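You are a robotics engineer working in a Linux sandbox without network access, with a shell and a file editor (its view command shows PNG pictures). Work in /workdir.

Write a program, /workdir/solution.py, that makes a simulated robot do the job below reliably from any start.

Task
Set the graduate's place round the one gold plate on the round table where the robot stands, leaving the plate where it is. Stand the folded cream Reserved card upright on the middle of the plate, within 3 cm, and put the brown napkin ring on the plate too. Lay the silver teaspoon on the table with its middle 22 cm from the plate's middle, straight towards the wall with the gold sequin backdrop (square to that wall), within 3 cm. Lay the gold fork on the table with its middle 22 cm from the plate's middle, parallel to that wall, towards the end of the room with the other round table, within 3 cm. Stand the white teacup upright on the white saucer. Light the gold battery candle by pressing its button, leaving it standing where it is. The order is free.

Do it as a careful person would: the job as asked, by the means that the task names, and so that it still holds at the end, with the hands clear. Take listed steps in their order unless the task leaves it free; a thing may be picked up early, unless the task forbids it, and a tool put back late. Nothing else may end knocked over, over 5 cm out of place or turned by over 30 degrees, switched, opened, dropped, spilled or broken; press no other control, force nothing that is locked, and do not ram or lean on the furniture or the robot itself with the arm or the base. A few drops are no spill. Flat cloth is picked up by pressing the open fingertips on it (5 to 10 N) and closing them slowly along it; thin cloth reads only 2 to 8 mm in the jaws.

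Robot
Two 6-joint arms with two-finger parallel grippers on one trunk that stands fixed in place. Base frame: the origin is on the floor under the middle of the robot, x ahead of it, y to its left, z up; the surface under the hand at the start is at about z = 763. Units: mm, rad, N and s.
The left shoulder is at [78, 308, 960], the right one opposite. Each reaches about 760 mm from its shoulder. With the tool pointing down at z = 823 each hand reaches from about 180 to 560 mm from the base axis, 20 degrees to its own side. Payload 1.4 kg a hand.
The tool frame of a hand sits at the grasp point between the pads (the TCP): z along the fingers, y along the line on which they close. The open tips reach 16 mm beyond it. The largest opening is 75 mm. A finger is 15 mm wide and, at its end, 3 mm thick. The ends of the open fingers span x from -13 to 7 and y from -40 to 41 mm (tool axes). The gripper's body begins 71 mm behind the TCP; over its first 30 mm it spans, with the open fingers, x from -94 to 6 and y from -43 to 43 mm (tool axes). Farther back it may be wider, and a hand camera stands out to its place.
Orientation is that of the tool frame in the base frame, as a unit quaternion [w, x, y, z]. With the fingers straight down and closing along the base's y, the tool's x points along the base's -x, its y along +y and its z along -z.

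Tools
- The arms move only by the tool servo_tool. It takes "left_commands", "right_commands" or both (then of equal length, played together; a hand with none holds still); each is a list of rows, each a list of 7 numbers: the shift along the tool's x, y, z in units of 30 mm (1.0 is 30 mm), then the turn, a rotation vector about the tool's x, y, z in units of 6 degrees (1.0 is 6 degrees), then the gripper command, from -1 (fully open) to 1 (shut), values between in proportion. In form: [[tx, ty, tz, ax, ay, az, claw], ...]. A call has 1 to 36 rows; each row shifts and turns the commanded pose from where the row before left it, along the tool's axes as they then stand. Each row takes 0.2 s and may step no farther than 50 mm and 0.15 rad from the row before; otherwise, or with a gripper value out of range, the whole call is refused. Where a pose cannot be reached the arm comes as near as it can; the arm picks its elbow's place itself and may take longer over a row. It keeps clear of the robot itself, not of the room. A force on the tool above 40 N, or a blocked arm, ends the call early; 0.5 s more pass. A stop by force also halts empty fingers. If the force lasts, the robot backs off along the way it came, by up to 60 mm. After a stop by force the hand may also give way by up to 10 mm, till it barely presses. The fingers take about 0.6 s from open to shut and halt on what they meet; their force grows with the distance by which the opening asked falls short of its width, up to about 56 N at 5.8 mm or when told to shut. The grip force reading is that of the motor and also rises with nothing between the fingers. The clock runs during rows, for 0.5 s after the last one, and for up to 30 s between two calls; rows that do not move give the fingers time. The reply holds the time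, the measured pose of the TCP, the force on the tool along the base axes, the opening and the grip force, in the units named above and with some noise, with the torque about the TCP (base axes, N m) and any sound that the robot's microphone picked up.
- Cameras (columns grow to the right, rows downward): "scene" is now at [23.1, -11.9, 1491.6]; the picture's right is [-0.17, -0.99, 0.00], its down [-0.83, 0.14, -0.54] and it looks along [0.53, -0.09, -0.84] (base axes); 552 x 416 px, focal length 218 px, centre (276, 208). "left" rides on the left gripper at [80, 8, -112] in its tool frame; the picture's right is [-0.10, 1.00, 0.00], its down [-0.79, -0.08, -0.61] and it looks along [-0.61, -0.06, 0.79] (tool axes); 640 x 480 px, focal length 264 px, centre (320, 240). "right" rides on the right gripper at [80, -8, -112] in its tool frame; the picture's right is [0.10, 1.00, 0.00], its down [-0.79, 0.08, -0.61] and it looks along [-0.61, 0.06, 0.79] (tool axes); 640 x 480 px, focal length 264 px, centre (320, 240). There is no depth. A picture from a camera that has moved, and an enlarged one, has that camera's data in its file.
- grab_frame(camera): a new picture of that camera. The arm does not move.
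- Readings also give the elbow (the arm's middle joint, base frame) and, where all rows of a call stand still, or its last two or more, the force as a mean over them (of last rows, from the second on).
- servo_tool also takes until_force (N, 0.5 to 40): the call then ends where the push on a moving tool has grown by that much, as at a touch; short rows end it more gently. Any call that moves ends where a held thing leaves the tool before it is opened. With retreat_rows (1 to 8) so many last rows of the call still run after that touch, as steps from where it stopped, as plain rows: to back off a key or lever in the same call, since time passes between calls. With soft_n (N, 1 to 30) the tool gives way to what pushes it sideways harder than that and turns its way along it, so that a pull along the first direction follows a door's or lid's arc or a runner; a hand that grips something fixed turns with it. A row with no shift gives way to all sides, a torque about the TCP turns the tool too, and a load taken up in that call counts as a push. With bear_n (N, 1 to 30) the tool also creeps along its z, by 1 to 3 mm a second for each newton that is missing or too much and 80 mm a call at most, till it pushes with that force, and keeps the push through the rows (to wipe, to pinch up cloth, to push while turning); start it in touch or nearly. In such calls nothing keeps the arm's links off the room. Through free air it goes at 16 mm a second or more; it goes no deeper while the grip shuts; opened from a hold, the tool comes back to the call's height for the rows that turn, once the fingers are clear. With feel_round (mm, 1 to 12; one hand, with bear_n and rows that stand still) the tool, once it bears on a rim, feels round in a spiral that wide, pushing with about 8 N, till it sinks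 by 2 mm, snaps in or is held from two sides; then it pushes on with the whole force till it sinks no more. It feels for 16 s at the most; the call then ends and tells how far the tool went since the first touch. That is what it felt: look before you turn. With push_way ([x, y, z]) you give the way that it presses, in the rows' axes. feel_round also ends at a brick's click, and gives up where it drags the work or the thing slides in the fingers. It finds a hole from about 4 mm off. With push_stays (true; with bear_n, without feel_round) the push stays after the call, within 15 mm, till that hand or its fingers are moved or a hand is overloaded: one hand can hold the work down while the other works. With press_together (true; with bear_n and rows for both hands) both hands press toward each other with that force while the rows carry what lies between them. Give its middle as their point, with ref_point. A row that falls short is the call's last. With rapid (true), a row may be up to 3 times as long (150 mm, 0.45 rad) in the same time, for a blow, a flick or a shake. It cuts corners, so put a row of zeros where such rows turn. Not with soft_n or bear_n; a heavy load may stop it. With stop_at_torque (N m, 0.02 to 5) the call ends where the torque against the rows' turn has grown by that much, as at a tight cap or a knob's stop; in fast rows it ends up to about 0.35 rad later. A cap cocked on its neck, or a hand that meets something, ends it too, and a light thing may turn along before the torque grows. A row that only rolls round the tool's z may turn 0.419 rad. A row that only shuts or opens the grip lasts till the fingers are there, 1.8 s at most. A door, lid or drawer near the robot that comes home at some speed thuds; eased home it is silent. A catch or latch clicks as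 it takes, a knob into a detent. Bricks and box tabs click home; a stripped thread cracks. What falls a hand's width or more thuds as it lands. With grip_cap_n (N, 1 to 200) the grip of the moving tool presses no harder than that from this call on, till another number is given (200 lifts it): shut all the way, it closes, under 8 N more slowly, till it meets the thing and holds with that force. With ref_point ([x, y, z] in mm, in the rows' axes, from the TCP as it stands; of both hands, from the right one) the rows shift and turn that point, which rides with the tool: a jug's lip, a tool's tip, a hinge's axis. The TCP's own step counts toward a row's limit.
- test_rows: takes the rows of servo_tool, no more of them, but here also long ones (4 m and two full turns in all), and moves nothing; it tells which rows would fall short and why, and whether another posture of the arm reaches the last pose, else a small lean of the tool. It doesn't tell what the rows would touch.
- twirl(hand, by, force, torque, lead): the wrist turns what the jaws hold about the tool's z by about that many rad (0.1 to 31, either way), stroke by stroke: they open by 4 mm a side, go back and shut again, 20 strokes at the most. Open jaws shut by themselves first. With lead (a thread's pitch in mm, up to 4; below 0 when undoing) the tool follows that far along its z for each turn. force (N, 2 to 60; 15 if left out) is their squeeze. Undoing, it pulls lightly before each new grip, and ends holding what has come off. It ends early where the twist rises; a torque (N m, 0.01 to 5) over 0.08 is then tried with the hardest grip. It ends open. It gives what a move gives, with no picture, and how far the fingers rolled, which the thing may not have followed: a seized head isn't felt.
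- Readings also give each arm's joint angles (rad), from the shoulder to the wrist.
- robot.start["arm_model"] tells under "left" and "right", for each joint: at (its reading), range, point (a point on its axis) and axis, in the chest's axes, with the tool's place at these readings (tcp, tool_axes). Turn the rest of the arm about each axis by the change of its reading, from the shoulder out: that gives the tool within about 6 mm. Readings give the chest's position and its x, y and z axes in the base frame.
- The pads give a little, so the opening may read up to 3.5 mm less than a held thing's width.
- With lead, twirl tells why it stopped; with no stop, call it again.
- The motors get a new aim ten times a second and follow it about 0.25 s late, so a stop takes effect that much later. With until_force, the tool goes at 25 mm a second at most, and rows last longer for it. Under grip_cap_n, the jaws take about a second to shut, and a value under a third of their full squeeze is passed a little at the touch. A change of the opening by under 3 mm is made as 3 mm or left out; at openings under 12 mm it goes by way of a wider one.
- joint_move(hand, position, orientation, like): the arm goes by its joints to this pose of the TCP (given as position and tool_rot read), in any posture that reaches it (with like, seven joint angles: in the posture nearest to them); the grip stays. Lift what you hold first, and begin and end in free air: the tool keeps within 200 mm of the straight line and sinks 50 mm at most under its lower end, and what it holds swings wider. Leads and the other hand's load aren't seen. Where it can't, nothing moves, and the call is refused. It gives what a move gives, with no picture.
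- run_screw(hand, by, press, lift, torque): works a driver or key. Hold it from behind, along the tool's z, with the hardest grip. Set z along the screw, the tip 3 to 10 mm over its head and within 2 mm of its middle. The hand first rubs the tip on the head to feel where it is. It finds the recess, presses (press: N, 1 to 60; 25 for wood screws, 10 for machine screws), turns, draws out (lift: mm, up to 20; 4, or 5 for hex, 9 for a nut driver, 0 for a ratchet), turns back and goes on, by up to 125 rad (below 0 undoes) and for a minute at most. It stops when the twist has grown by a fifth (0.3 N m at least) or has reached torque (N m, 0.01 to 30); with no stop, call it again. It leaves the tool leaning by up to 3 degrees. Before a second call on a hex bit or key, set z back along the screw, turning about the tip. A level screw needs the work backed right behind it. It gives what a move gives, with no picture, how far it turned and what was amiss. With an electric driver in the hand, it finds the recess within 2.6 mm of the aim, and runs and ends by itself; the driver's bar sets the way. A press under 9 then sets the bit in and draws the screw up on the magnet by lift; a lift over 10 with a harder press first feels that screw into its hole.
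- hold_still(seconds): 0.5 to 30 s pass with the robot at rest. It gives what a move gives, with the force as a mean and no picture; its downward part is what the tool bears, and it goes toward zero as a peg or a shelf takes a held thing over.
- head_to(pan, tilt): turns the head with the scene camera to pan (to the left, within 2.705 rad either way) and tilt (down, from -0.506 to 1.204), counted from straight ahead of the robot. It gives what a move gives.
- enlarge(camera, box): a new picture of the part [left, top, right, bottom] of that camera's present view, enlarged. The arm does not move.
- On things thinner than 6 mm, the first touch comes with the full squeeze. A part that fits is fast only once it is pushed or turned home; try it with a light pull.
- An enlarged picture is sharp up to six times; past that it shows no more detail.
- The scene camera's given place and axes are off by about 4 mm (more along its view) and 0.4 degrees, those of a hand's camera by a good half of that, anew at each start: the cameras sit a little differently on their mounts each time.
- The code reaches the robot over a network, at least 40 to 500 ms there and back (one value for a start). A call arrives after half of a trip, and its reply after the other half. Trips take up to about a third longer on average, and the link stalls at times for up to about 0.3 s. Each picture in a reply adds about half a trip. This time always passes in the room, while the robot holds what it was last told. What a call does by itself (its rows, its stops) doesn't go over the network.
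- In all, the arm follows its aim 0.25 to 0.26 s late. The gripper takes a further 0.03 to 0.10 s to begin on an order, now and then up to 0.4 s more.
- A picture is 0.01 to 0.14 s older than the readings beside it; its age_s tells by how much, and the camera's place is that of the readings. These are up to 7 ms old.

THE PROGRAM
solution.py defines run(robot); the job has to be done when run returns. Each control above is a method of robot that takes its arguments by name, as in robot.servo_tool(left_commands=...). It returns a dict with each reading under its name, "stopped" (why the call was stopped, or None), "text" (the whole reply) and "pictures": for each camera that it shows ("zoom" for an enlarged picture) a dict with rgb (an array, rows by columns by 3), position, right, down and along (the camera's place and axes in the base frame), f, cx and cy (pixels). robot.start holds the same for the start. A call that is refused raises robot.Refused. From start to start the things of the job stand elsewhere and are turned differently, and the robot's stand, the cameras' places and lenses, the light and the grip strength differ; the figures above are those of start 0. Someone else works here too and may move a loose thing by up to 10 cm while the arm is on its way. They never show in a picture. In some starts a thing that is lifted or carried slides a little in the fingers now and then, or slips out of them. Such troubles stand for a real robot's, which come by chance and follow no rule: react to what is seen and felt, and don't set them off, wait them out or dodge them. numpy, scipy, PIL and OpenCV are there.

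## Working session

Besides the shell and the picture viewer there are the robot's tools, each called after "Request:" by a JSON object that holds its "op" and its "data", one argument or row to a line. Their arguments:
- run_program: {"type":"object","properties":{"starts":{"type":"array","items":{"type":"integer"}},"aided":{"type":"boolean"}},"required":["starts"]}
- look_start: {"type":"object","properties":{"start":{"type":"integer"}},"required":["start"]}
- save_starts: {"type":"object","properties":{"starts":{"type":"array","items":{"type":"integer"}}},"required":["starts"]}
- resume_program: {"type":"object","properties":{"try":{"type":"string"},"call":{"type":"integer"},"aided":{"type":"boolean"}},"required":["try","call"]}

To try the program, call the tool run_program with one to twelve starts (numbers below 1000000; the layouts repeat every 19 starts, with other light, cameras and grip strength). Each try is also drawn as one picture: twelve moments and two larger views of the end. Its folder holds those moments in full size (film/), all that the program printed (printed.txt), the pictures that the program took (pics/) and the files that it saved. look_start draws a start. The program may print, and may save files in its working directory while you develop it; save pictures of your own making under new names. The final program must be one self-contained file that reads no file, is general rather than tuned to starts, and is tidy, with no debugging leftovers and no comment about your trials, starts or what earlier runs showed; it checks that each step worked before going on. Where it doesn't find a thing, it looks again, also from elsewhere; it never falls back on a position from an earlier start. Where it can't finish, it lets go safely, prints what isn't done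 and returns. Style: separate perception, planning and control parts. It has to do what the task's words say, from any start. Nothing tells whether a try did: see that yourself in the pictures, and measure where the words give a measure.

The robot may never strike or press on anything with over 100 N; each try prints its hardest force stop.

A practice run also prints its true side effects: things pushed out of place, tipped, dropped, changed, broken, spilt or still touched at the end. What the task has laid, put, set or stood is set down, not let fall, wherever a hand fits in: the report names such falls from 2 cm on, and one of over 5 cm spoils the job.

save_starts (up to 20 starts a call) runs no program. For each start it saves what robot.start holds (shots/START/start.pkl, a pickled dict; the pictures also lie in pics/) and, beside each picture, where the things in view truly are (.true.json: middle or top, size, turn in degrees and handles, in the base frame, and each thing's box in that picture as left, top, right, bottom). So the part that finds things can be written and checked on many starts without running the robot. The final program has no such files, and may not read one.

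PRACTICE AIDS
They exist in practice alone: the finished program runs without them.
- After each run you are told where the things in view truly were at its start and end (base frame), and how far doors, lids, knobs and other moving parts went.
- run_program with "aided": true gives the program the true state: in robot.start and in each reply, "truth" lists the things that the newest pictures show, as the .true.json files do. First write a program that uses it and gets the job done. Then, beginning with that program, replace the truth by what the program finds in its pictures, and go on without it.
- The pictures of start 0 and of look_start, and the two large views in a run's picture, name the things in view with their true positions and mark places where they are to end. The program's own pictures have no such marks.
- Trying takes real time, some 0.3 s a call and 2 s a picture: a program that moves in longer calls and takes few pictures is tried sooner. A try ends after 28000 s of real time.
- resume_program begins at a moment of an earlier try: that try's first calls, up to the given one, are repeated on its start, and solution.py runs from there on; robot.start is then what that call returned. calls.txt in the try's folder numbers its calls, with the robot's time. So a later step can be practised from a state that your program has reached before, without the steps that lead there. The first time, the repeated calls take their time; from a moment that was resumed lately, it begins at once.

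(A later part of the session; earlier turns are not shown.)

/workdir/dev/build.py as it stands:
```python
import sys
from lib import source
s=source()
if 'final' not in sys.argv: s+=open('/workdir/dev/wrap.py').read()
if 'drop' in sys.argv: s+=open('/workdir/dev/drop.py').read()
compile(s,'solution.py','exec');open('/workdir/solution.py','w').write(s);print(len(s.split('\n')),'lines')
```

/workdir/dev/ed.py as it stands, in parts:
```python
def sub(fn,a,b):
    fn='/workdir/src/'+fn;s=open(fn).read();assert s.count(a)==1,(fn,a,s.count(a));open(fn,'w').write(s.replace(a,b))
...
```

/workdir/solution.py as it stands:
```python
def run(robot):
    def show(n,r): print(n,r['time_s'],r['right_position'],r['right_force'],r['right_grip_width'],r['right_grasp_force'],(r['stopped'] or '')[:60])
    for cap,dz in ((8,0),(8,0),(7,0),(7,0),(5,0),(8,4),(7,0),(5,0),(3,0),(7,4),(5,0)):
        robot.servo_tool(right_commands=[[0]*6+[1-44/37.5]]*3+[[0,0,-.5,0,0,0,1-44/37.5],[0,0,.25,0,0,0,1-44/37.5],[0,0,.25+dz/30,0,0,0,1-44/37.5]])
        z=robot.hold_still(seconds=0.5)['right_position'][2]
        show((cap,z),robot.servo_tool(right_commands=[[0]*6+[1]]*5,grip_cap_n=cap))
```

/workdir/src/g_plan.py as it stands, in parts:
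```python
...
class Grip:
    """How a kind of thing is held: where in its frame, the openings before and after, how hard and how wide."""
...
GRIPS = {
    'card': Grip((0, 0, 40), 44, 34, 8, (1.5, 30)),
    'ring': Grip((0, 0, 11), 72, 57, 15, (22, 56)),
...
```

```bash
cd /workdir/src; cat h_control* i_job*; cat ../dev/wrap.py ../dev/lib.py ../dev/summ.py ../dev/ed.py
```

```text
# ======================================================================== control

class Setback(Exception):
    """A step did not go as planned; the table has to be looked over again."""


class Arm:
    """One arm, moved by stances.

    A soft joint only moves once its command leads it by its slack, counted from a rest lead that gravity
    shifts. The commands are given that lead, and the rest lead is learned from how each move comes out.
    """
    SLACK = np.array([0.25, 0.55, 0.5, 0.4, 0.3, 0.25]) * DEG

    def __init__(self, robot, hand):
        self.robot, self.hand = robot, hand
        self.linkage = Linkage(1 if hand == 'left' else -1)
        self.eye = HandEye(self.linkage)
        self.parking = np.array([150, 550 * self.linkage.side, 985, 68 * DEG * self.linkage.side, 15 * DEG, 0])
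        self.claw = -1.0
        self.note(robot.start)
        self.command, self.rest_lead = self.reading, np.zeros(6)
        self.eye.view(robot.start['pictures'][hand], self.reading, self.opening)

    def note(self, reply):
        self.reading, self.opening = Pose.read(reply, self.hand), reply[self.hand + '_grip_width']
        self.clicked = 'click' in reply['text']

    @property
    def stance(self):
        return self.eye.true_pose(self.reading).stance

    @property
    def lead(self):
        return self.linkage.angles(self.command) - self.linkage.angles(self.reading)

    def send(self, rows, **options):
        for first in range(0, len(rows), 36):
            try:
                reply = self.robot.servo_tool(**{self.hand + '_commands': rows[first:first + 36]}, **options)
                self.note(reply)
                trouble = reply['stopped']
            except self.robot.Refused as refusal:
                trouble = f'refused ({refusal})'
            if trouble:
                self.pause()
                self.command, self.rest_lead = self.reading, np.zeros(6)
                raise Setback(f'the {self.hand} arm was stopped: {trouble}')

    def pause(self):
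        self.note(self.robot.hold_still(seconds=0.5))

    def drive(self, commands):
        """Moves the command through the poses, one row each, or more where a step would be too long."""
        rows = []
        for command in commands:
            shift = (command.tcp - self.command.tcp) @ self.command.axes
            twist = Rotation.from_matrix(self.command.axes.T @ command.axes).as_rotvec()
            count = 1 + int(max(np.linalg.norm(shift) / 48, np.linalg.norm(twist) / 0.14))
            rows += [[*(shift @ turn(twist * index / count) / count / 30), *(twist / count / (6 * DEG)), self.claw]
                     for index in range(count)]
            self.command = command
        self.send(np.array(rows).tolist())

    def follow(self, stances, step=35):
        """Moves in straight lines through the stances, by at most `step` mm a row."""
        path = [self.stance]
        for stance in stances:
            change = abs(stance - path[-1])
            count = 1 + int(max(np.linalg.norm(change[:3]), 300 * np.linalg.norm(change[3:])) / step)
            path += list(np.linspace(path[-1], stance, count + 1)[1:])
        angles = self.eye.angles_for(np.array(path))
        lead, commands = self.lead, []
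        for before, after in zip(angles, angles[1:]):
            lead = np.clip(lead + 5 * (after - before), self.rest_lead - self.SLACK, self.rest_lead + self.SLACK)
            commands.append(self.linkage.chain(self.linkage.limited(after + lead))[0])
        self.drive(commands)
        moved = abs(self.linkage.angles(self.reading) - angles[0]) > 0.3 * DEG
        self.rest_lead = np.clip(self.rest_lead + 0.7 * moved * (self.lead - lead),
                                 self.lead - self.SLACK, self.lead + self.SLACK)

    def settle(self, stance, tolerance=3.0):
        for _ in range(3):
            if np.linalg.norm(self.stance[:3] - stance[:3]) < tolerance:
                break
            self.follow([stance], 12)

    def travel(self, stance):
        self.follow(overhead_route(self.eye, self.stance, stance))

    def lower(self, stance, beyond=0.0, give=5.0):
        """Lowers the hand in short steps to `beyond` under the stance; True if it met something or clicked first.

        A touch shows as steps that fall short by `give` in all; the command is then eased back to a light touch.
        """
        bottom, shortfall = stance[2] - beyond, 0.0
        for _ in range(16):
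            height = self.stance[2]
            if height < bottom + 1:
                break
            if shortfall == 0:
                free_lead = self.rest_lead
            target = max(min(height - 4, stance[2] + 12), bottom)
            self.follow([stance + (target - stance[2]) * UP], step=8)
            shortfall = max(0.0, shortfall + self.stance[2] - target - 0.3 * (height - target))
            if self.clicked or shortfall > give + 6 * (self.stance[2] > stance[2] + 7):
                self.rest_lead = free_lead
                lead = np.clip(self.lead, free_lead - self.SLACK, free_lead + self.SLACK)
                self.drive([self.linkage.chain(self.linkage.limited(self.linkage.angles(self.reading) + lead))[0]])
                return True
        return False

    def rise(self, height):
        self.follow([self.stance + height * UP], step=15)

    def park(self):
        """Lifts the hand off its work and takes it out of the head camera's way."""
        if distance(self.stance, self.parking) > 50:
            if self.stance[2] < TRAVEL_HEIGHT - 50:
                self.rise(40)
            self.travel(self.parking)

    def set_opening(self, opening, rows=1):
        claws = np.linspace(1 - self.opening / 37.5, 1 - opening / 37.5, rows + 1)[1:]
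        self.claw = claws[-1]
        self.send([[0] * 6 + [float(np.clip(claw, -1, 1))] for claw in [*claws, claws[-1]]])

    def holds(self, grip):
        return self.claw == 1 and grip.widths[0] < self.opening < grip.widths[1]

    def shut(self, force):
        self.claw = 1.0
        self.send([[0] * 6 + [1.0]] * 5, grip_cap_n=force)

    def look(self, things, held_points=None):
        """Corrects the hand's error by its camera; returns the things that it sees."""
        self.pause()
        picture = self.robot.grab_frame(camera=self.hand)['pictures'][self.hand]
        return self.eye.observe(self.eye.view(picture, self.reading, self.opening, held_points), self.reading, things)


# ======================================================================== the job

class PlaceSetting:
    """The job. The table is surveyed after every step, and the next step is the first that is still to do."""
    TRIES = 6

    def __init__(self, robot):
        self.arms = [Arm(robot, hand) for hand in ('right', 'left')]
        self.survey = Survey(robot)
        self.things = self.survey.things
        self.directions = None
        self.uncalibrated = list(self.arms)
        self.lit = False
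        self.tries = Counter()
        self.missed_at = {}
        self.not_set_down = set()

    def others(self, kind):
        return [thing for thing in self.things.values() if thing.kind != kind]

    def landmarks(self, but=None):
        return [thing for thing in self.others(but) if thing.score and not thing.lift]

    def goal(self, kind):
        if not self.survey.knows(kind, 'saucer' if kind == 'cup' else 'plate'):
            return None
        if kind in ('fork', 'spoon') and not self.directions:
            return None
        return goal_of(kind, self.things, self.directions)

    def in_place(self, kind):
        goal = self.goal(kind)
        if goal is None or kind in self.not_set_down:
            return False
        return distance(goal.places, self.things[kind].xy).min() < goal.tolerance

    def undone(self):
        return [kind for kind in PORTABLE if not self.in_place(kind)] + ['candle'] * (not self.lit)

    def best_plan(self, kind, obstacles, reserved=()):
        """The better of the two arms' plans for the thing, as (arm, plan), or None."""
        plans = [(arm, plan_move(arm.eye, self.things[kind], self.goal(kind), obstacles, reserved)) for arm in self.arms]
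        return min((option for option in plans if option[1]), key=lambda option: option[1].cost, default=None)

    def room_for_card(self):
        """The card as it is planned to stand on the plate, if it has yet to go there."""
        if self.goal('card') is None or self.in_place('card'):
            return []
        option = self.best_plan('card', [thing for thing in self.others('card') if thing.kind != 'ring'])
        return [Thing('card', option[1].pose, FLOORS['plate'])] if option else []

    def steps(self):
        """The steps that are still to do and can be done now, as (name, action), the most urgent first."""
        if self.survey.knows('plate'):
            for arm in self.uncalibrated:
                yield arm.hand, partial(self.calibrate, arm)
        for kind in self.undone():
            if kind == 'candle' and self.survey.knows(kind):
                yield kind, self.press_button
            elif kind in PORTABLE and self.goal(kind):
                option = self.best_plan(kind, self.others(kind), self.room_for_card() if kind == 'ring' else ())
                if option:
                    yield kind, partial(self.move, kind, *option)

    def calibrate(self, arm):
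        """Lets the arm learn its error from two looks at the plate."""
        plate = self.things['plate'].xy
        yaw = bearing(plate - arm.eye.foot)
        for back, height, lean in ((90, 200, 8), (20, 150, 25)):
            arm.travel(within_reach(arm.eye, np.r_[plate - back * heading(yaw), TABLE + height, yaw, lean * DEG, 0]))
            seen = arm.look(self.landmarks())
        if 'plate' not in seen:
            raise Setback(f'the {arm.hand} hand does not see the plate')
        self.uncalibrated.remove(arm)

    def sight(self, arm, kind, held_points=None):
        """Looks at the thing with the hand's camera; returns how far that moves it relative to the hand.

        A miss calls for a new survey, unless the last one has already found the thing unmoved after a miss.
        """
        thing = self.things[kind]
        before = thing.xy - arm.stance[:2]
        seen = arm.look(self.landmarks(but=kind) + [thing], held_points)
        if kind not in seen and distance(thing.xy, self.missed_at.get(kind, (0, 0))) > 15:
            self.missed_at[kind], thing.score = thing.xy, 0
            raise Setback(f'the {kind} is not where it was')
        self.things[kind] = seen.get(kind, thing)
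        return distance(before, self.things[kind].xy - arm.stance[:2])

    def home_in(self, arm, kind, stance_for):
        """Brings the hand just over its stance on the thing, looking on the way down; returns that stance."""
        arm.travel(viewpoint(arm.eye, stance_for(self.things[kind]), round(arm.opening), self.others(kind)))
        self.sight(arm, kind)
        for _ in range(3):
            arm.follow([stance_for(self.things[kind]) + HOVER * UP], step=15)
            if self.sight(arm, kind) < 6:
                break
        return stance_for(self.things[kind])

    def check_grip(self, arm, kind):
        if not arm.holds(GRIPS[kind]):
            raise Setback(f'the {kind} is not in the grip')

    def pick(self, arm, kind, hold):
        arm.set_opening(GRIPS[kind].opening)
        stance = self.home_in(arm, kind, lambda thing: stances_at(thing.pose, hold, thing.lift))
        self.things[kind].score = 0
        flat = kind in ('fork', 'spoon')
        if arm.lower(stance, beyond=10 if flat else 0) and arm.stance[2] > stance[2] + 8:
            raise Setback(f'the fingers met something above the {kind}')
        arm.shut(GRIPS[kind].force)
        self.check_grip(arm, kind)
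        self.not_set_down.add(kind)

    def carry(self, arm, hold, target):
        """Takes the held thing to just above the target."""
        kind = target.kind
        stance = stances_at(target.pose, hold, target.lift)
        route = carry_route(arm.eye, kind, hold, arm.stance, stance, self.others(kind))[1]
        if route is None:
            raise Setback(f'there is no way for the {kind}')
        arm.follow(route[:1], step=10)
        arm.settle(route[0], tolerance=6)
        self.check_grip(arm, kind)
        arm.follow(route[1:], step=20)
        self.check_grip(arm, kind)

    def set_down(self, arm, hold, target):
        stance = stances_at(target.pose, hold, target.lift)
        arm.follow([stance + 22 * UP], step=10)
        self.check_grip(arm, target.kind)
        arm.lower(stance, beyond=5)
        self.not_set_down.discard(target.kind)

    def deliver(self, arm, hold, target):
        """Carries the held thing to the target and sets it down there, after a last look at the place."""
        load = load_points(target.kind, hold)
        self.carry(arm, hold, target)
        if target.kind == 'cup':
            self.sight(arm, 'saucer', load)
            target = target.at([*self.things['saucer'].xy, target.pose[2]])
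        else:
            arm.look(self.landmarks(), load)
        self.set_down(arm, hold, target)

    def put_back(self, arm, hold, origin):
        """Returns the held thing to where it was taken or, failing that, lowers it where it is."""
        try:
            self.carry(arm, hold, origin)
        except Setback:
            origin = self.survey.standing_at(origin.kind, pose_in(arm.stance, hold))
        if arm.holds(GRIPS[origin.kind]):
            self.set_down(arm, hold, origin)

    def move(self, kind, arm, plan):
        target = Thing(kind, plan.pose, self.goal(kind).lift)
        try:
            self.pick(arm, kind, plan.hold)
            self.deliver(arm, plan.hold, target)
        except Setback:
            if arm.holds(GRIPS[kind]):
                self.put_back(arm, plan.hold, self.things[kind])
            raise
        finally:
            if arm.claw == 1:
                self.things[kind] = self.survey.standing_at(kind, pose_in(arm.stance, plan.hold))
                arm.set_opening(GRIPS[kind].release, rows=4)

    def press_button(self):
        options = [(*button_stance(arm.eye, self.things['candle']), arm) for arm in self.arms]
        cost, stance, arm = min(options, key=lambda option: option[0])
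        if not np.isfinite(cost):
            raise Setback('the candle is out of reach')
        offset = stance - np.r_[self.things['candle'].xy, 0, 0, 0, 0]
        arm.set_opening(0)
        stance = self.home_in(arm, 'candle', lambda candle: offset + np.r_[candle.xy, 0, 0, 0, 0])
        arm.lower(stance, beyond=10, give=14)

    @staticmethod
    def attempt(action):
        try:
            action()
        except Setback as setback:
            print(f'Setback: {setback}.')
            return False
        return True

    def take_stock(self):
        """Takes the hands clear and looks the room and the table over."""
        for arm in self.arms:
            for _ in range(3):
                if self.attempt(arm.park):
                    break
        self.directions = self.directions or self.survey.room()
        self.survey.update()
        self.lit = self.survey.knows('candle') and self.survey.candle_is_lit()

    def run(self):
        self.take_stock()
        while self.undone() and self.tries['search'] < 3:
            name, action = next((step for step in self.steps() if self.tries[step[0]] < self.TRIES), ('search', None))
            self.tries[name] += 1
            if action:
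                self.attempt(action)
            self.take_stock()
        print('Not done: ' + ', '.join(self.undone()) + '.' if self.undone() else 'The place is set.')


def run(robot):
    PlaceSetting(robot).run()


# ---------------- dev logging wrapper
import pickle as _pk, traceback as _tb, time as _time
np.set_printoptions(precision=1, suppress=True, linewidth=220)
_log = open('log.txt', 'w'); _recs = []; _pics = {}; _S = np.array([1, 1, 1, 1 / DEG, 1 / DEG, 1 / DEG]); _E = _S[::-1]
def _say(*a): print(*a, file=_log, flush=True)
class _Robot:
    def __init__(s, r): s.r = r; s.Refused = r.Refused; s.start = r.start; s.n = 0; s.last = r.start
    def __getattr__(s, name):
        def f(**k):
            out = getattr(s.r, name)(**k); s.n += 1; s.last = out
            for c, pic in out.get('pictures', {}).items(): _pics[s.n] = {k: v for k, v in pic.items() if k != 'rgb'} | {'png': cv2.imencode('.png', pic['rgb'])[1]}
            if name == 'servo_tool':
                odd = [l for l in out['text'].split('\n') if not l.startswith(('time_s', 'left_', 'right_', 'chest', 'head pan', 'left joints allow', 'right joints allow', 'heard', 'stops so far'))]
                if odd: _say('   TEXT', s.n, odd)
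            if out.get('stopped'): _say('   STOP', s.n, out['stopped'])
            for line in out['text'].split('\n'):
                if 'sound' in line.lower() or 'heard' in line.lower(): _say('   SOUND', s.n, line)
            return out
        return f
def _hook(cls, name, after):
    orig = getattr(cls, name)
    def f(self, *a, **k):
        r = orig(self, *a, **k); after(self, r, *a, **k); return r
    setattr(cls, name, f)
def _follow(s, r, st, step=35): _say(f'    {s.robot.n} {s.hand[0]} at', (s.stance * _S).round(), 'miss', (s.stance - st[-1])[:3], 'lead', s.lead[:4] / DEG, 'm %.2f w %.1f' % (s.eye.margin(s.stance), s.opening))
_hook(Arm, 'follow', _follow)
_hook(Arm, 'shut', lambda s, r, f: _say(f'    {s.robot.n} shut w {s.opening}', s.robot.last[s.hand + '_grasp_force'], s.stance * _S))
_hook(Arm, 'set_opening', lambda s, r, *a, **k: _say(f'    {s.robot.n} open w {s.opening}'))
_hook(Arm, 'lower', lambda s, r, st, *a, **k: _say(f'   lower -> {r}', (s.stance - st)[:3]))
_look = Arm.look
def _lookf(s, things, held_points=None, *a, **k):
    things = list(things); e0 = s.eye.error(s.reading); seen = _look(s, things, held_points, *a, **k); e1 = s.eye.error(s.reading)
    old = {t.kind: t for t in things}
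    _say(f'   look {s.robot.n} innov', (e1 - e0) * _E, ' '.join(f'{k}:{t.score:.2f}{t.xy - old[k].xy}' for k, t in seen.items()))
    _recs.append(dict(n=s.robot.n, hand=s.hand, tip=s.reading.tip, axes=s.reading.axes, e0=e0, e1=e1, opening=s.opening, held=held_points, mount=np.median(s.eye.mounts, 0) if s.eye.mounts else np.zeros(3),
                      things=[(t.kind, t.pose, t.lift) for t in things], seen=[(t.kind, t.pose, t.lift) for t in seen.values()]))
    return seen
Arm.look = _lookf
_hook(Survey, 'confirmed', lambda s, r, c: _say(f'   confirm {s.robot.n} {c.kind} {c.score:.2f}', c.xy, '->', r and (round(r.score, 2), r.pose * _S[1:4])))
_hook(Survey, 'update', lambda s, r, *a, **k: _say(f'SURVEY {s.robot.n}', ' '.join(f'{k}{(t.pose * _S[1:4]).round().astype(int)}{t.score:.2f}' for k, t in s.things.items())))
_move = PlaceSetting.move
def _movef(s, kind, arm, plan): _say('MOVE', arm.hand, kind, 'cost %.1f' % plan.cost, plan.hold * _S, plan.pose * _S[1:4]); return _move(s, kind, arm, plan)
PlaceSetting.move = _movef
_is_lit = is_lit
def is_lit(view, candle):
    _say('   glow %.2f' % np.median(sample(view.light, view.camera.project(candle.placed(block((-2, 0, 2), (-2, 0, 2), (106, 110, 114)))), -1))); return _is_lit(view, candle)
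_hook(Survey, 'candle_is_lit', lambda s, r: _say('LIT', s.robot.n, r))
_init = Setback.__init__
def _sb(s, *a): _say('SETBACK', *a); _init(s, *a)
Setback.__init__ = _sb
_run = run
def run(robot):
    t = _time.time()
    try: _run(_Robot(robot))
    except Exception: _say(_tb.format_exc()); print('CRASH', _tb.format_exc()[-600:])
    finally: _pk.dump((_recs, _pics), open('looks.pkl', 'wb')); _say('real %.0f s' % (_time.time() - t))
import glob,sys,pickle,time,os
def source(upto='z'):
    return ''.join(open(f).read() for f in sorted(glob.glob('/workdir/src/[a-z]_*.py')) if os.path.basename(f)[0]<=upto)
import sys,glob,re
for d in sorted(glob.glob(f'/workdir/runs/{sys.argv[1]}_start*')):
    L=open(d+'/log.txt').read().split('\n');out=[];cur=''
    for l in L:
        if l.startswith('MOVE'): cur=l.split()[2];out.append(f'| {l.split()[1][0]}.{cur} c{l.split()[4]}')
        elif 'lower ->' in l: v=re.findall(r'-?[\d.]+',l.split('[')[1]);out.append(('T' if 'True' in l else 'f')+f'{float(v[2]):+.0f}')
        elif ' shut w' in l: out.append('w'+l.split()[3])
        elif l.startswith('SETBACK'): out.append('<<'+l[8:60]+'>>')
        elif 'SOUND' in l: out.append(l.split('heard:')[-1].strip())
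        elif 'TEXT' in l and 'stopped in row' not in l: out.append('{'+l.strip()[5:160]+'}')
        elif 'Traceback' in l: out.append('CRASH')
    S=[l for l in L if l.startswith('SURVEY')];g=[float(l.split()[1]) for l in L if 'glow' in l]
    sc=lambda l:' '.join(re.findall(r'\](\d\.\d\d)',l))
    print(d.split('/')[-1],' '.join(out),'\n     first',sc(S[0]),'last',sc(S[-1]),'glow',min(g),max(g[:-1] or [0]),g[-1],L[-2])
def sub(fn,a,b):
    fn='/workdir/src/'+fn;s=open(fn).read();assert s.count(a)==1,(fn,a,s.count(a));open(fn,'w').write(s.replace(a,b))
def between(fn,a,z,b):
    fn='/workdir/src/'+fn;s=open(fn).read();assert s.count(a)==1,(fn,a,s.count(a));i=s.index(a);j=s.index(z,i);open(fn,'w').write(s[:i]+b+s[j:])
```

```bash
cd /workdir/dev && python3 - <<'E'
from ed import *
sub('g_plan.py',"'card': Grip((0, 0, 40), 44, 34, 8, (1.5, 30)),","'card': Grip((0, 0, 36), 46, 36, 7, (1.5, 32)),")
E
python3 build.py; ls ../runs | tail -8
```

```text
1532 lines
013_start36
013_start37
013_start38
013_start39
013_start40
013_start41
014_start41
015_start41
```

Request:
{"op": "run_program", "data": {
  "starts": [42,43,44,45,46,47,48,49,50,51,52,53]
}}

```text
start 42: the program ran to its end; ended at 362 s after 251 calls; force stops 0; side effects: none; picture: runs/016_start42/film.png
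truly, at the start (base frame, mm): table card middle [568.0, 87.0, 791.0], turned 0.0 degrees; charger top [431.0, -106.0, 767.0], turned -135.0 degrees; teaspoon middle [417.0, -346.0, 770.0], turned 0.0 degrees; front round table top [1025.0, -106.0, 763.0], turned -135.0 degrees; fork middle [496.0, 277.0, 771.0], turned 0.0 degrees; napkin ring middle [663.0, 202.0, 777.0], turned -163.0 degrees; teacup middle [495.0, -545.0, 794.0], turned 172.0 degrees; gold candle button middle [632.0, -99.0, 858.0], slid to -0.0 (shut 0.0, open 2.0); charger plate middle [431.0, -106.0, 772.0], turned -135.0 degrees; battery candle middle [651.0, -99.0, 825.0], turned -90.0 degrees
truly, at the end (base frame, mm): table card middle [433.0, -108.0, 795.0], turned -10.0 degrees; teaspoon middle [588.0, -259.0, 770.0], turned 20.0 degrees; fork middle [584.0, 51.0, 771.0], turned -31.0 degrees; napkin ring middle [445.0, -42.0, 781.0], turned 144.0 degrees; teacup middle [657.0, -399.0, 800.0], turned 174.0 degrees; gold candle button middle [632.0, -99.0, 858.0], slid to -0.0 (shut 0.0, open 2.0)
truly, parts that move: gold candle button slides from 0 (shut) to 2 (open) mm: -0 at the start, -0 to 0.5 on the way, -0 at the end
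Setback: the left arm was stopped: stopped in row 4 (left hand): the held thing left the tool; the commanded pose is now the measured one.
The place is set.

start 43: the program ran to its end; ended at 328 s after 245 calls; force stops 0; side effects: none; picture: runs/016_start43/film.png
truly, at the start (base frame, mm): table card middle [516.0, 55.0, 791.0], turned 0.0 degrees; charger top [396.0, -212.0, 767.0], turned -135.0 degrees; teaspoon middle [355.0, -525.0, 770.0], turned 0.0 degrees; front round table top [990.0, -212.0, 763.0], turned -135.0 degrees; fork middle [441.0, 214.0, 771.0], turned 0.0 degrees; napkin ring middle [665.0, 158.0, 777.0], turned -50.0 degrees; teacup middle [473.0, -659.0, 794.0], turned -125.0 degrees; gold candle button middle [596.0, -205.0, 858.0], slid to -0.0 (shut 0.0, open 2.0); charger plate middle [396.0, -212.0, 772.0], turned -135.0 degrees; battery candle middle [615.0, -205.0, 825.0], turned -90.0 degrees
truly, at the end (base frame, mm): table card middle [406.0, -216.0, 795.0], turned -30.0 degrees; teaspoon middle [549.0, -365.0, 770.0], turned 20.0 degrees; front round table top [990.0, -212.0, 763.0], turned -135.0 degrees; fork middle [554.0, -62.0, 771.0], turned -41.0 degrees; napkin ring middle [435.0, -157.0, 781.0], turned -101.0 degrees; teacup middle [658.0, -537.0, 800.0], turned -130.0 degrees; saucer top [664.0, -530.0, 769.0], turned 150.0 degrees; gold candle button middle [596.0, -205.0, 858.0], slid to -0.0 (shut 0.0, open 2.0)
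truly, parts that move: gold candle button slides from 0 (shut) to 2 (open) mm: -0 at the start, -0 to 1.2 on the way, -0 at the end
Setback: the fork is not where it was.
The place is set.

start 44: the program ran to its end; ended at 332 s after 232 calls; force stops 0; side effects: none; picture: runs/016_start44/film.png
truly, at the start (base frame, mm): table card middle [577.0, 76.0, 791.0], turned 0.0 degrees; charger top [396.0, -141.0, 767.0], turned -135.0 degrees; teaspoon middle [382.0, -382.0, 770.0], turned 0.0 degrees; front round table top [990.0, -141.0, 763.0], turned -135.0 degrees; fork middle [469.0, 257.0, 771.0], turned 0.0 degrees; napkin ring middle [616.0, 221.0, 777.0], turned 1.0 degrees; teacup middle [495.0, -616.0, 794.0], turned -8.0 degrees; gold candle button middle [596.0, -134.0, 858.0], slid to -0.0 (shut 0.0, open 2.0); charger plate middle [396.0, -141.0, 772.0], turned -135.0 degrees; battery candle middle [615.0, -134.0, 825.0], turned -90.0 degrees
truly, at the end (base frame, mm): table card middle [400.0, -144.0, 795.0], turned -10.0 degrees; charger top [396.0, -141.0, 767.0], turned -135.0 degrees; teaspoon middle [551.0, -299.0, 770.0], turned 20.0 degrees; front round table top [990.0, -141.0, 763.0], turned -135.0 degrees; fork middle [555.0, 11.0, 771.0], turned -31.0 degrees; napkin ring middle [412.0, -74.0, 781.0], turned -46.0 degrees; teacup middle [661.0, -407.0, 800.0], turned -9.0 degrees; saucer top [643.0, -406.0, 769.0], turned -40.0 degrees; gold candle button middle [596.0, -134.0, 858.0], slid to -0.0 (shut 0.0, open 2.0)
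truly, parts that move: gold candle button slides from 0 (shut) to 2 (open) mm: -0 at the start, -0 to 0.8 on the way, -0 at the end
The place is set.

start 45: the program ran to its end; ended at 421 s after 295 calls; force stops 0; side effects: none; picture: runs/016_start45/film.png
truly, at the start (base frame, mm): table card middle [474.0, 78.0, 791.0], turned 0.0 degrees; charger top [396.0, -141.0, 767.0], turned -135.0 degrees; teaspoon middle [348.0, -440.0, 770.0], turned 0.0 degrees; front round table top [990.0, -141.0, 763.0], turned -135.0 degrees; fork middle [467.0, 324.0, 771.0], turned 0.0 degrees; napkin ring middle [624.0, 188.0, 777.0], turned 114.0 degrees; teacup middle [491.0, -566.0, 794.0], turned 155.0 degrees; gold candle button middle [596.0, -134.0, 858.0], slid to -0.0 (shut 0.0, open 2.0); charger plate middle [396.0, -141.0, 772.0], turned -135.0 degrees; battery candle middle [615.0, -134.0, 825.0], turned -90.0 degrees
truly, at the end (base frame, mm): table card middle [402.0, -141.0, 795.0], turned 0.0 degrees; charger top [396.0, -141.0, 767.0], turned -135.0 degrees; teaspoon middle [549.0, -294.0, 770.0], turned 20.0 degrees; fork middle [550.0, 13.0, 771.0], turned -30.0 degrees; napkin ring middle [413.0, -213.0, 781.0], turned 86.0 degrees; teacup middle [636.0, -457.0, 800.0], turned 156.0 degrees; saucer top [642.0, -462.0, 769.0], turned -29.0 degrees; gold candle button middle [596.0, -134.0, 858.0], slid to -0.0 (shut 0.0, open 2.0)
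truly, parts that move: gold candle button slides from 0 (shut) to 2 (open) mm: -0 at the start, -0 to 0.5 on the way, -0 at the end
Setback: the ring is not where it was.
Setback: the left arm was stopped: stopped in row 4 (left hand): the held thing left the tool; the commanded pose is now the measured one.
Setback: the left arm was stopped: stopped in row 7 (left hand): the held thing left the tool; the commanded pose is now the measured one.
The place is set.

start 46: the program ran to its end; ended at 334 s after 238 calls; force stops 0; side effects: reserved card tipped; reserved card was dropped, not set down; table card was let fall 14 cm into its place; picture: runs/016_start46/film.png
truly, at the start (base frame, mm): table card middle [438.0, 43.0, 791.0], turned 0.0 degrees; charger top [361.0, -177.0, 767.0], turned -135.0 degrees; teaspoon middle [347.0, -417.0, 770.0], turned 0.0 degrees; front round table top [955.0, -177.0, 763.0], turned -135.0 degrees; fork middle [447.0, 228.0, 771.0], turned 0.0 degrees; napkin ring middle [580.0, 186.0, 777.0], turned 84.0 degrees; teacup middle [419.0, -625.0, 794.0], turned -178.0 degrees; saucer top [616.0, -511.0, 769.0], turned -43.0 degrees; gold candle button middle [561.0, -170.0, 858.0], slid to -0.0 (shut 0.0, open 2.0); charger plate middle [361.0, -177.0, 772.0], turned -135.0 degrees; battery candle middle [580.0, -170.0, 825.0], turned -90.0 degrees
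truly, at the end (base frame, mm): table card middle [529.0, -236.0, 788.0], turned -3.0 degrees; charger top [361.0, -177.0, 767.0], turned -135.0 degrees; teaspoon middle [518.0, -329.0, 770.0], turned 19.0 degrees; front round table top [955.0, -177.0, 763.0], turned -135.0 degrees; fork middle [516.0, -24.0, 771.0], turned -31.0 degrees; napkin ring middle [350.0, -112.0, 781.0], turned 55.0 degrees; teacup middle [608.0, -508.0, 800.0], turned 171.0 degrees; saucer top [616.0, -511.0, 769.0], turned -43.0 degrees; gold candle button middle [561.0, -170.0, 858.0], slid to -0.0 (shut 0.0, open 2.0)
truly, parts that move: gold candle button slides from 0 (shut) to 2 (open) mm: -0 at the start, -0 to 0.5 on the way, -0 at the end
Setback: the card is not in the grip.
Setback: the right arm was stopped: stopped in row 17 (right hand): the held thing left the tool; the commanded pose is now the measured one.
Not done: card.

start 47: the program ran to its end; ended at 380 s after 249 calls; force stops 0; side effects: none; picture: runs/016_start47/film.png
truly, at the start (base frame, mm): table card middle [484.0, 55.0, 791.0], turned 0.0 degrees; charger top [361.0, -177.0, 767.0], turned -135.0 degrees; teaspoon middle [346.0, -417.0, 770.0], turned 0.0 degrees; front round table top [955.0, -177.0, 763.0], turned -135.0 degrees; fork middle [416.0, 259.0, 771.0], turned 0.0 degrees; napkin ring middle [587.0, 199.0, 777.0], turned -79.0 degrees; teacup middle [427.0, -606.0, 794.0], turned -37.0 degrees; gold candle button middle [561.0, -170.0, 858.0], slid to -0.0 (shut 0.0, open 2.0); charger plate middle [361.0, -177.0, 772.0], turned -135.0 degrees; battery candle middle [580.0, -170.0, 825.0], turned -90.0 degrees
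truly, at the end (base frame, mm): table card middle [364.0, -176.0, 795.0], turned 1.0 degrees; charger top [361.0, -177.0, 767.0], turned -135.0 degrees; teaspoon middle [519.0, -332.0, 770.0], turned 20.0 degrees; front round table top [955.0, -177.0, 763.0], turned -135.0 degrees; fork middle [519.0, -26.0, 771.0], turned -31.0 degrees; napkin ring middle [351.0, -109.0, 781.0], turned -99.0 degrees; teacup middle [586.0, -452.0, 800.0], turned -40.0 degrees; saucer top [573.0, -444.0, 769.0], turned -43.0 degrees; gold candle button middle [561.0, -170.0, 858.0], slid to -0.0 (shut 0.0, open 2.0)
truly, parts that move: gold candle button slides from 0 (shut) to 2 (open) mm: -0 at the start, -0 to 1.5 on the way, -0 at the end
Setback: the fork is not where it was.
The place is set.

start 48: the program ran to its end; ended at 307 s after 225 calls; force stops 0; side effects: none; picture: runs/016_start48/film.png
truly, at the start (base frame, mm): table card middle [509.0, 113.0, 791.0], turned 0.0 degrees; charger top [431.0, -106.0, 767.0], turned -135.0 degrees; teaspoon middle [417.0, -346.0, 770.0], turned 0.0 degrees; front round table top [1025.0, -106.0, 763.0], turned -135.0 degrees; fork middle [554.0, 307.0, 771.0], turned 0.0 degrees; napkin ring middle [728.0, 225.0, 777.0], turned -73.0 degrees; teacup middle [504.0, -541.0, 794.0], turned -149.0 degrees; gold candle button middle [632.0, -99.0, 858.0], slid to -0.0 (shut 0.0, open 2.0); charger plate middle [431.0, -106.0, 772.0], turned -135.0 degrees; battery candle middle [651.0, -99.0, 825.0], turned -90.0 degrees
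truly, at the end (base frame, mm): table card middle [432.0, -108.0, 795.0], turned -10.0 degrees; teaspoon middle [587.0, -261.0, 770.0], turned 17.0 degrees; front round table top [1025.0, -106.0, 763.0], turned -135.0 degrees; fork middle [588.0, 50.0, 771.0], turned -40.0 degrees; napkin ring middle [449.0, -40.0, 781.0], turned -129.0 degrees; teacup middle [662.0, -447.0, 800.0], turned -156.0 degrees; saucer top [667.0, -445.0, 769.0], turned 61.0 degrees; gold candle button middle [632.0, -99.0, 858.0], slid to -0.0 (shut 0.0, open 2.0)
truly, parts that move: gold candle button slides from 0 (shut) to 2 (open) mm: -0 at the start, -0 to 0.3 on the way, -0 at the end
The place is set.

start 49: the program ran to its end; ended at 347 s after 231 calls; force stops 0; side effects: none; picture: runs/016_start49/film.png
truly, at the start (base frame, mm): table card middle [538.0, 120.0, 791.0], turned 0.0 degrees; charger top [431.0, -106.0, 767.0], turned -135.0 degrees; teaspoon middle [417.0, -346.0, 770.0], turned 0.0 degrees; front round table top [1025.0, -106.0, 763.0], turned -135.0 degrees; fork middle [587.0, 313.0, 771.0], turned 0.0 degrees; napkin ring middle [684.0, 202.0, 777.0], turned -28.0 degrees; teacup middle [518.0, -554.0, 794.0], turned 140.0 degrees; gold candle button middle [632.0, -99.0, 858.0], slid to -0.0 (shut 0.0, open 2.0); charger plate middle [431.0, -106.0, 772.0], turned -135.0 degrees; battery candle middle [651.0, -99.0, 825.0], turned -90.0 degrees
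truly, at the end (base frame, mm): table card middle [436.0, -106.0, 795.0], turned 0.0 degrees; charger top [431.0, -106.0, 767.0], turned -135.0 degrees; teaspoon middle [588.0, -261.0, 770.0], turned 20.0 degrees; front round table top [1025.0, -106.0, 763.0], turned -135.0 degrees; fork middle [592.0, 48.0, 771.0], turned -41.0 degrees; napkin ring middle [447.0, -182.0, 781.0], turned -60.0 degrees; teacup middle [644.0, -395.0, 800.0], turned 149.0 degrees; gold candle button middle [632.0, -99.0, 858.0], slid to -0.0 (shut 0.0, open 2.0)
truly, parts that move: gold candle button slides from 0 (shut) to 2 (open) mm: -0 at the start, -0 to -0 on the way, -0 at the end
The place is set.

start 50: the program ran to its end; ended at 338 s after 248 calls; force stops 0; side effects: none; picture: runs/016_start50/film.png
truly, at the start (base frame, mm): table card middle [438.0, 43.0, 791.0], turned 0.0 degrees; charger top [361.0, -177.0, 767.0], turned -135.0 degrees; teaspoon middle [347.0, -417.0, 770.0], turned 0.0 degrees; front round table top [955.0, -177.0, 763.0], turned -135.0 degrees; fork middle [448.0, 244.0, 771.0], turned 0.0 degrees; napkin ring middle [555.0, 111.0, 777.0], turned -87.0 degrees; teacup middle [412.0, -623.0, 794.0], turned -144.0 degrees; gold candle button middle [561.0, -170.0, 858.0], slid to -0.0 (shut 0.0, open 2.0); charger plate middle [361.0, -177.0, 772.0], turned -135.0 degrees; battery candle middle [580.0, -170.0, 825.0], turned -90.0 degrees
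truly, at the end (base frame, mm): table card middle [362.0, -175.0, 795.0], turned 0.0 degrees; charger top [361.0, -177.0, 767.0], turned -135.0 degrees; teaspoon middle [517.0, -330.0, 770.0], turned 20.0 degrees; front round table top [955.0, -177.0, 763.0], turned -135.0 degrees; fork middle [518.0, -23.0, 771.0], turned -31.0 degrees; napkin ring middle [351.0, -107.0, 781.0], turned -97.0 degrees; teacup middle [601.0, -515.0, 800.0], turned -138.0 degrees; saucer top [605.0, -509.0, 769.0], turned 85.0 degrees; gold candle button middle [561.0, -170.0, 858.0], slid to -0.0 (shut 0.0, open 2.0)
truly, parts that move: gold candle button slides from 0 (shut) to 2 (open) mm: -0 at the start, -0 to 0.9 on the way, -0 at the end
The place is set.

start 51: the program ran to its end; ended at 315 s after 237 calls; force stops 0; side effects: none; picture: runs/016_start51/film.png
truly, at the start (base frame, mm): table card middle [564.0, 0.0, 791.0], turned 0.0 degrees; charger top [396.0, -212.0, 767.0], turned -135.0 degrees; teaspoon middle [382.0, -453.0, 770.0], turned 0.0 degrees; front round table top [990.0, -212.0, 763.0], turned -135.0 degrees; fork middle [477.0, 235.0, 771.0], turned 0.0 degrees; napkin ring middle [672.0, 83.0, 777.0], turned 148.0 degrees; teacup middle [521.0, -679.0, 794.0], turned -91.0 degrees; charger plate middle [396.0, -212.0, 772.0], turned -135.0 degrees; battery candle middle [615.0, -205.0, 825.0], turned -90.0 degrees
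truly, at the end (base frame, mm): table card middle [402.0, -211.0, 795.0], turned -6.0 degrees; charger top [396.0, -212.0, 767.0], turned -135.0 degrees; teaspoon middle [553.0, -367.0, 770.0], turned 19.0 degrees; front round table top [990.0, -212.0, 763.0], turned -135.0 degrees; fork middle [556.0, -61.0, 771.0], turned -41.0 degrees; napkin ring middle [412.0, -150.0, 781.0], turned 92.0 degrees; teacup middle [672.0, -560.0, 800.0], turned -104.0 degrees; saucer top [674.0, -549.0, 769.0], turned -148.0 degrees; gold candle button middle [599.0, -209.0, 858.0], slid to -0.0 (shut 0.0, open 2.0)
truly, parts that move: gold candle button slides from 0 (shut) to 2 (open) mm: -0 at the start, -0 to 1.7 on the way, -0 at the end
The place is set.

start 52: the program ran to its end; ended at 342 s after 244 calls; force stops 0; side effects: none; picture: runs/016_start52/film.png
truly, at the start (base frame, mm): table card middle [539.0, 83.0, 791.0], turned 0.0 degrees; charger top [431.0, -177.0, 767.0], turned -135.0 degrees; teaspoon middle [374.0, -456.0, 770.0], turned 0.0 degrees; front round table top [1025.0, -177.0, 763.0], turned -135.0 degrees; fork middle [461.0, 245.0, 771.0], turned 0.0 degrees; napkin ring middle [699.0, 110.0, 777.0], turned -7.0 degrees; teacup middle [476.0, -621.0, 794.0], turned -88.0 degrees; gold candle button middle [632.0, -170.0, 858.0], slid to -0.0 (shut 0.0, open 2.0); charger plate middle [431.0, -177.0, 772.0], turned -135.0 degrees; battery candle middle [651.0, -170.0, 825.0], turned -90.0 degrees
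truly, at the end (base frame, mm): table card middle [437.0, -181.0, 795.0], turned -30.0 degrees; teaspoon middle [587.0, -332.0, 770.0], turned 19.0 degrees; front round table top [1025.0, -177.0, 763.0], turned -135.0 degrees; fork middle [590.0, -27.0, 771.0], turned -41.0 degrees; napkin ring middle [466.0, -118.0, 781.0], turned -59.0 degrees; teacup middle [667.0, -456.0, 800.0], turned -72.0 degrees; gold candle button middle [632.0, -170.0, 858.0], slid to -0.0 (shut 0.0, open 2.0)
truly, parts that move: gold candle button slides from 0 (shut) to 2 (open) mm: -0 at the start, -0 to 1.5 on the way, -0 at the end
Setback: the cup is not where it was.
The place is set.

start 53: the program ran to its end; ended at 352 s after 235 calls; force stops 0; side effects: none; picture: runs/016_start53/film.png
truly, at the start (base frame, mm): table card middle [605.0, 108.0, 791.0], turned 0.0 degrees; charger top [431.0, -106.0, 767.0], turned -135.0 degrees; teaspoon middle [392.0, -421.0, 770.0], turned 0.0 degrees; front round table top [1025.0, -106.0, 763.0], turned -135.0 degrees; fork middle [507.0, 275.0, 771.0], turned 0.0 degrees; napkin ring middle [718.0, 245.0, 777.0], turned -54.0 degrees; teacup middle [507.0, -565.0, 794.0], turned -135.0 degrees; gold candle button middle [632.0, -99.0, 858.0], slid to -0.0 (shut 0.0, open 2.0); charger plate middle [431.0, -106.0, 772.0], turned -135.0 degrees; saucer middle [617.0, -415.0, 773.0], turned -54.0 degrees; battery candle middle [651.0, -99.0, 825.0], turned -90.0 degrees
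truly, at the end (base frame, mm): table card middle [436.0, -107.0, 795.0], turned 0.0 degrees; charger top [431.0, -106.0, 767.0], turned -135.0 degrees; teaspoon middle [587.0, -262.0, 770.0], turned 20.0 degrees; front round table top [1025.0, -106.0, 763.0], turned -135.0 degrees; fork middle [588.0, 49.0, 771.0], turned -40.0 degrees; napkin ring middle [421.0, -39.0, 781.0], turned -109.0 degrees; teacup middle [614.0, -422.0, 800.0], turned -132.0 degrees; gold candle button middle [632.0, -99.0, 858.0], slid to -0.0 (shut 0.0, open 2.0)
truly, parts that move: gold candle button slides from 0 (shut) to 2 (open) mm: -0 at the start, -0 to 1.9 on the way, -0 at the end
The place is set.
```

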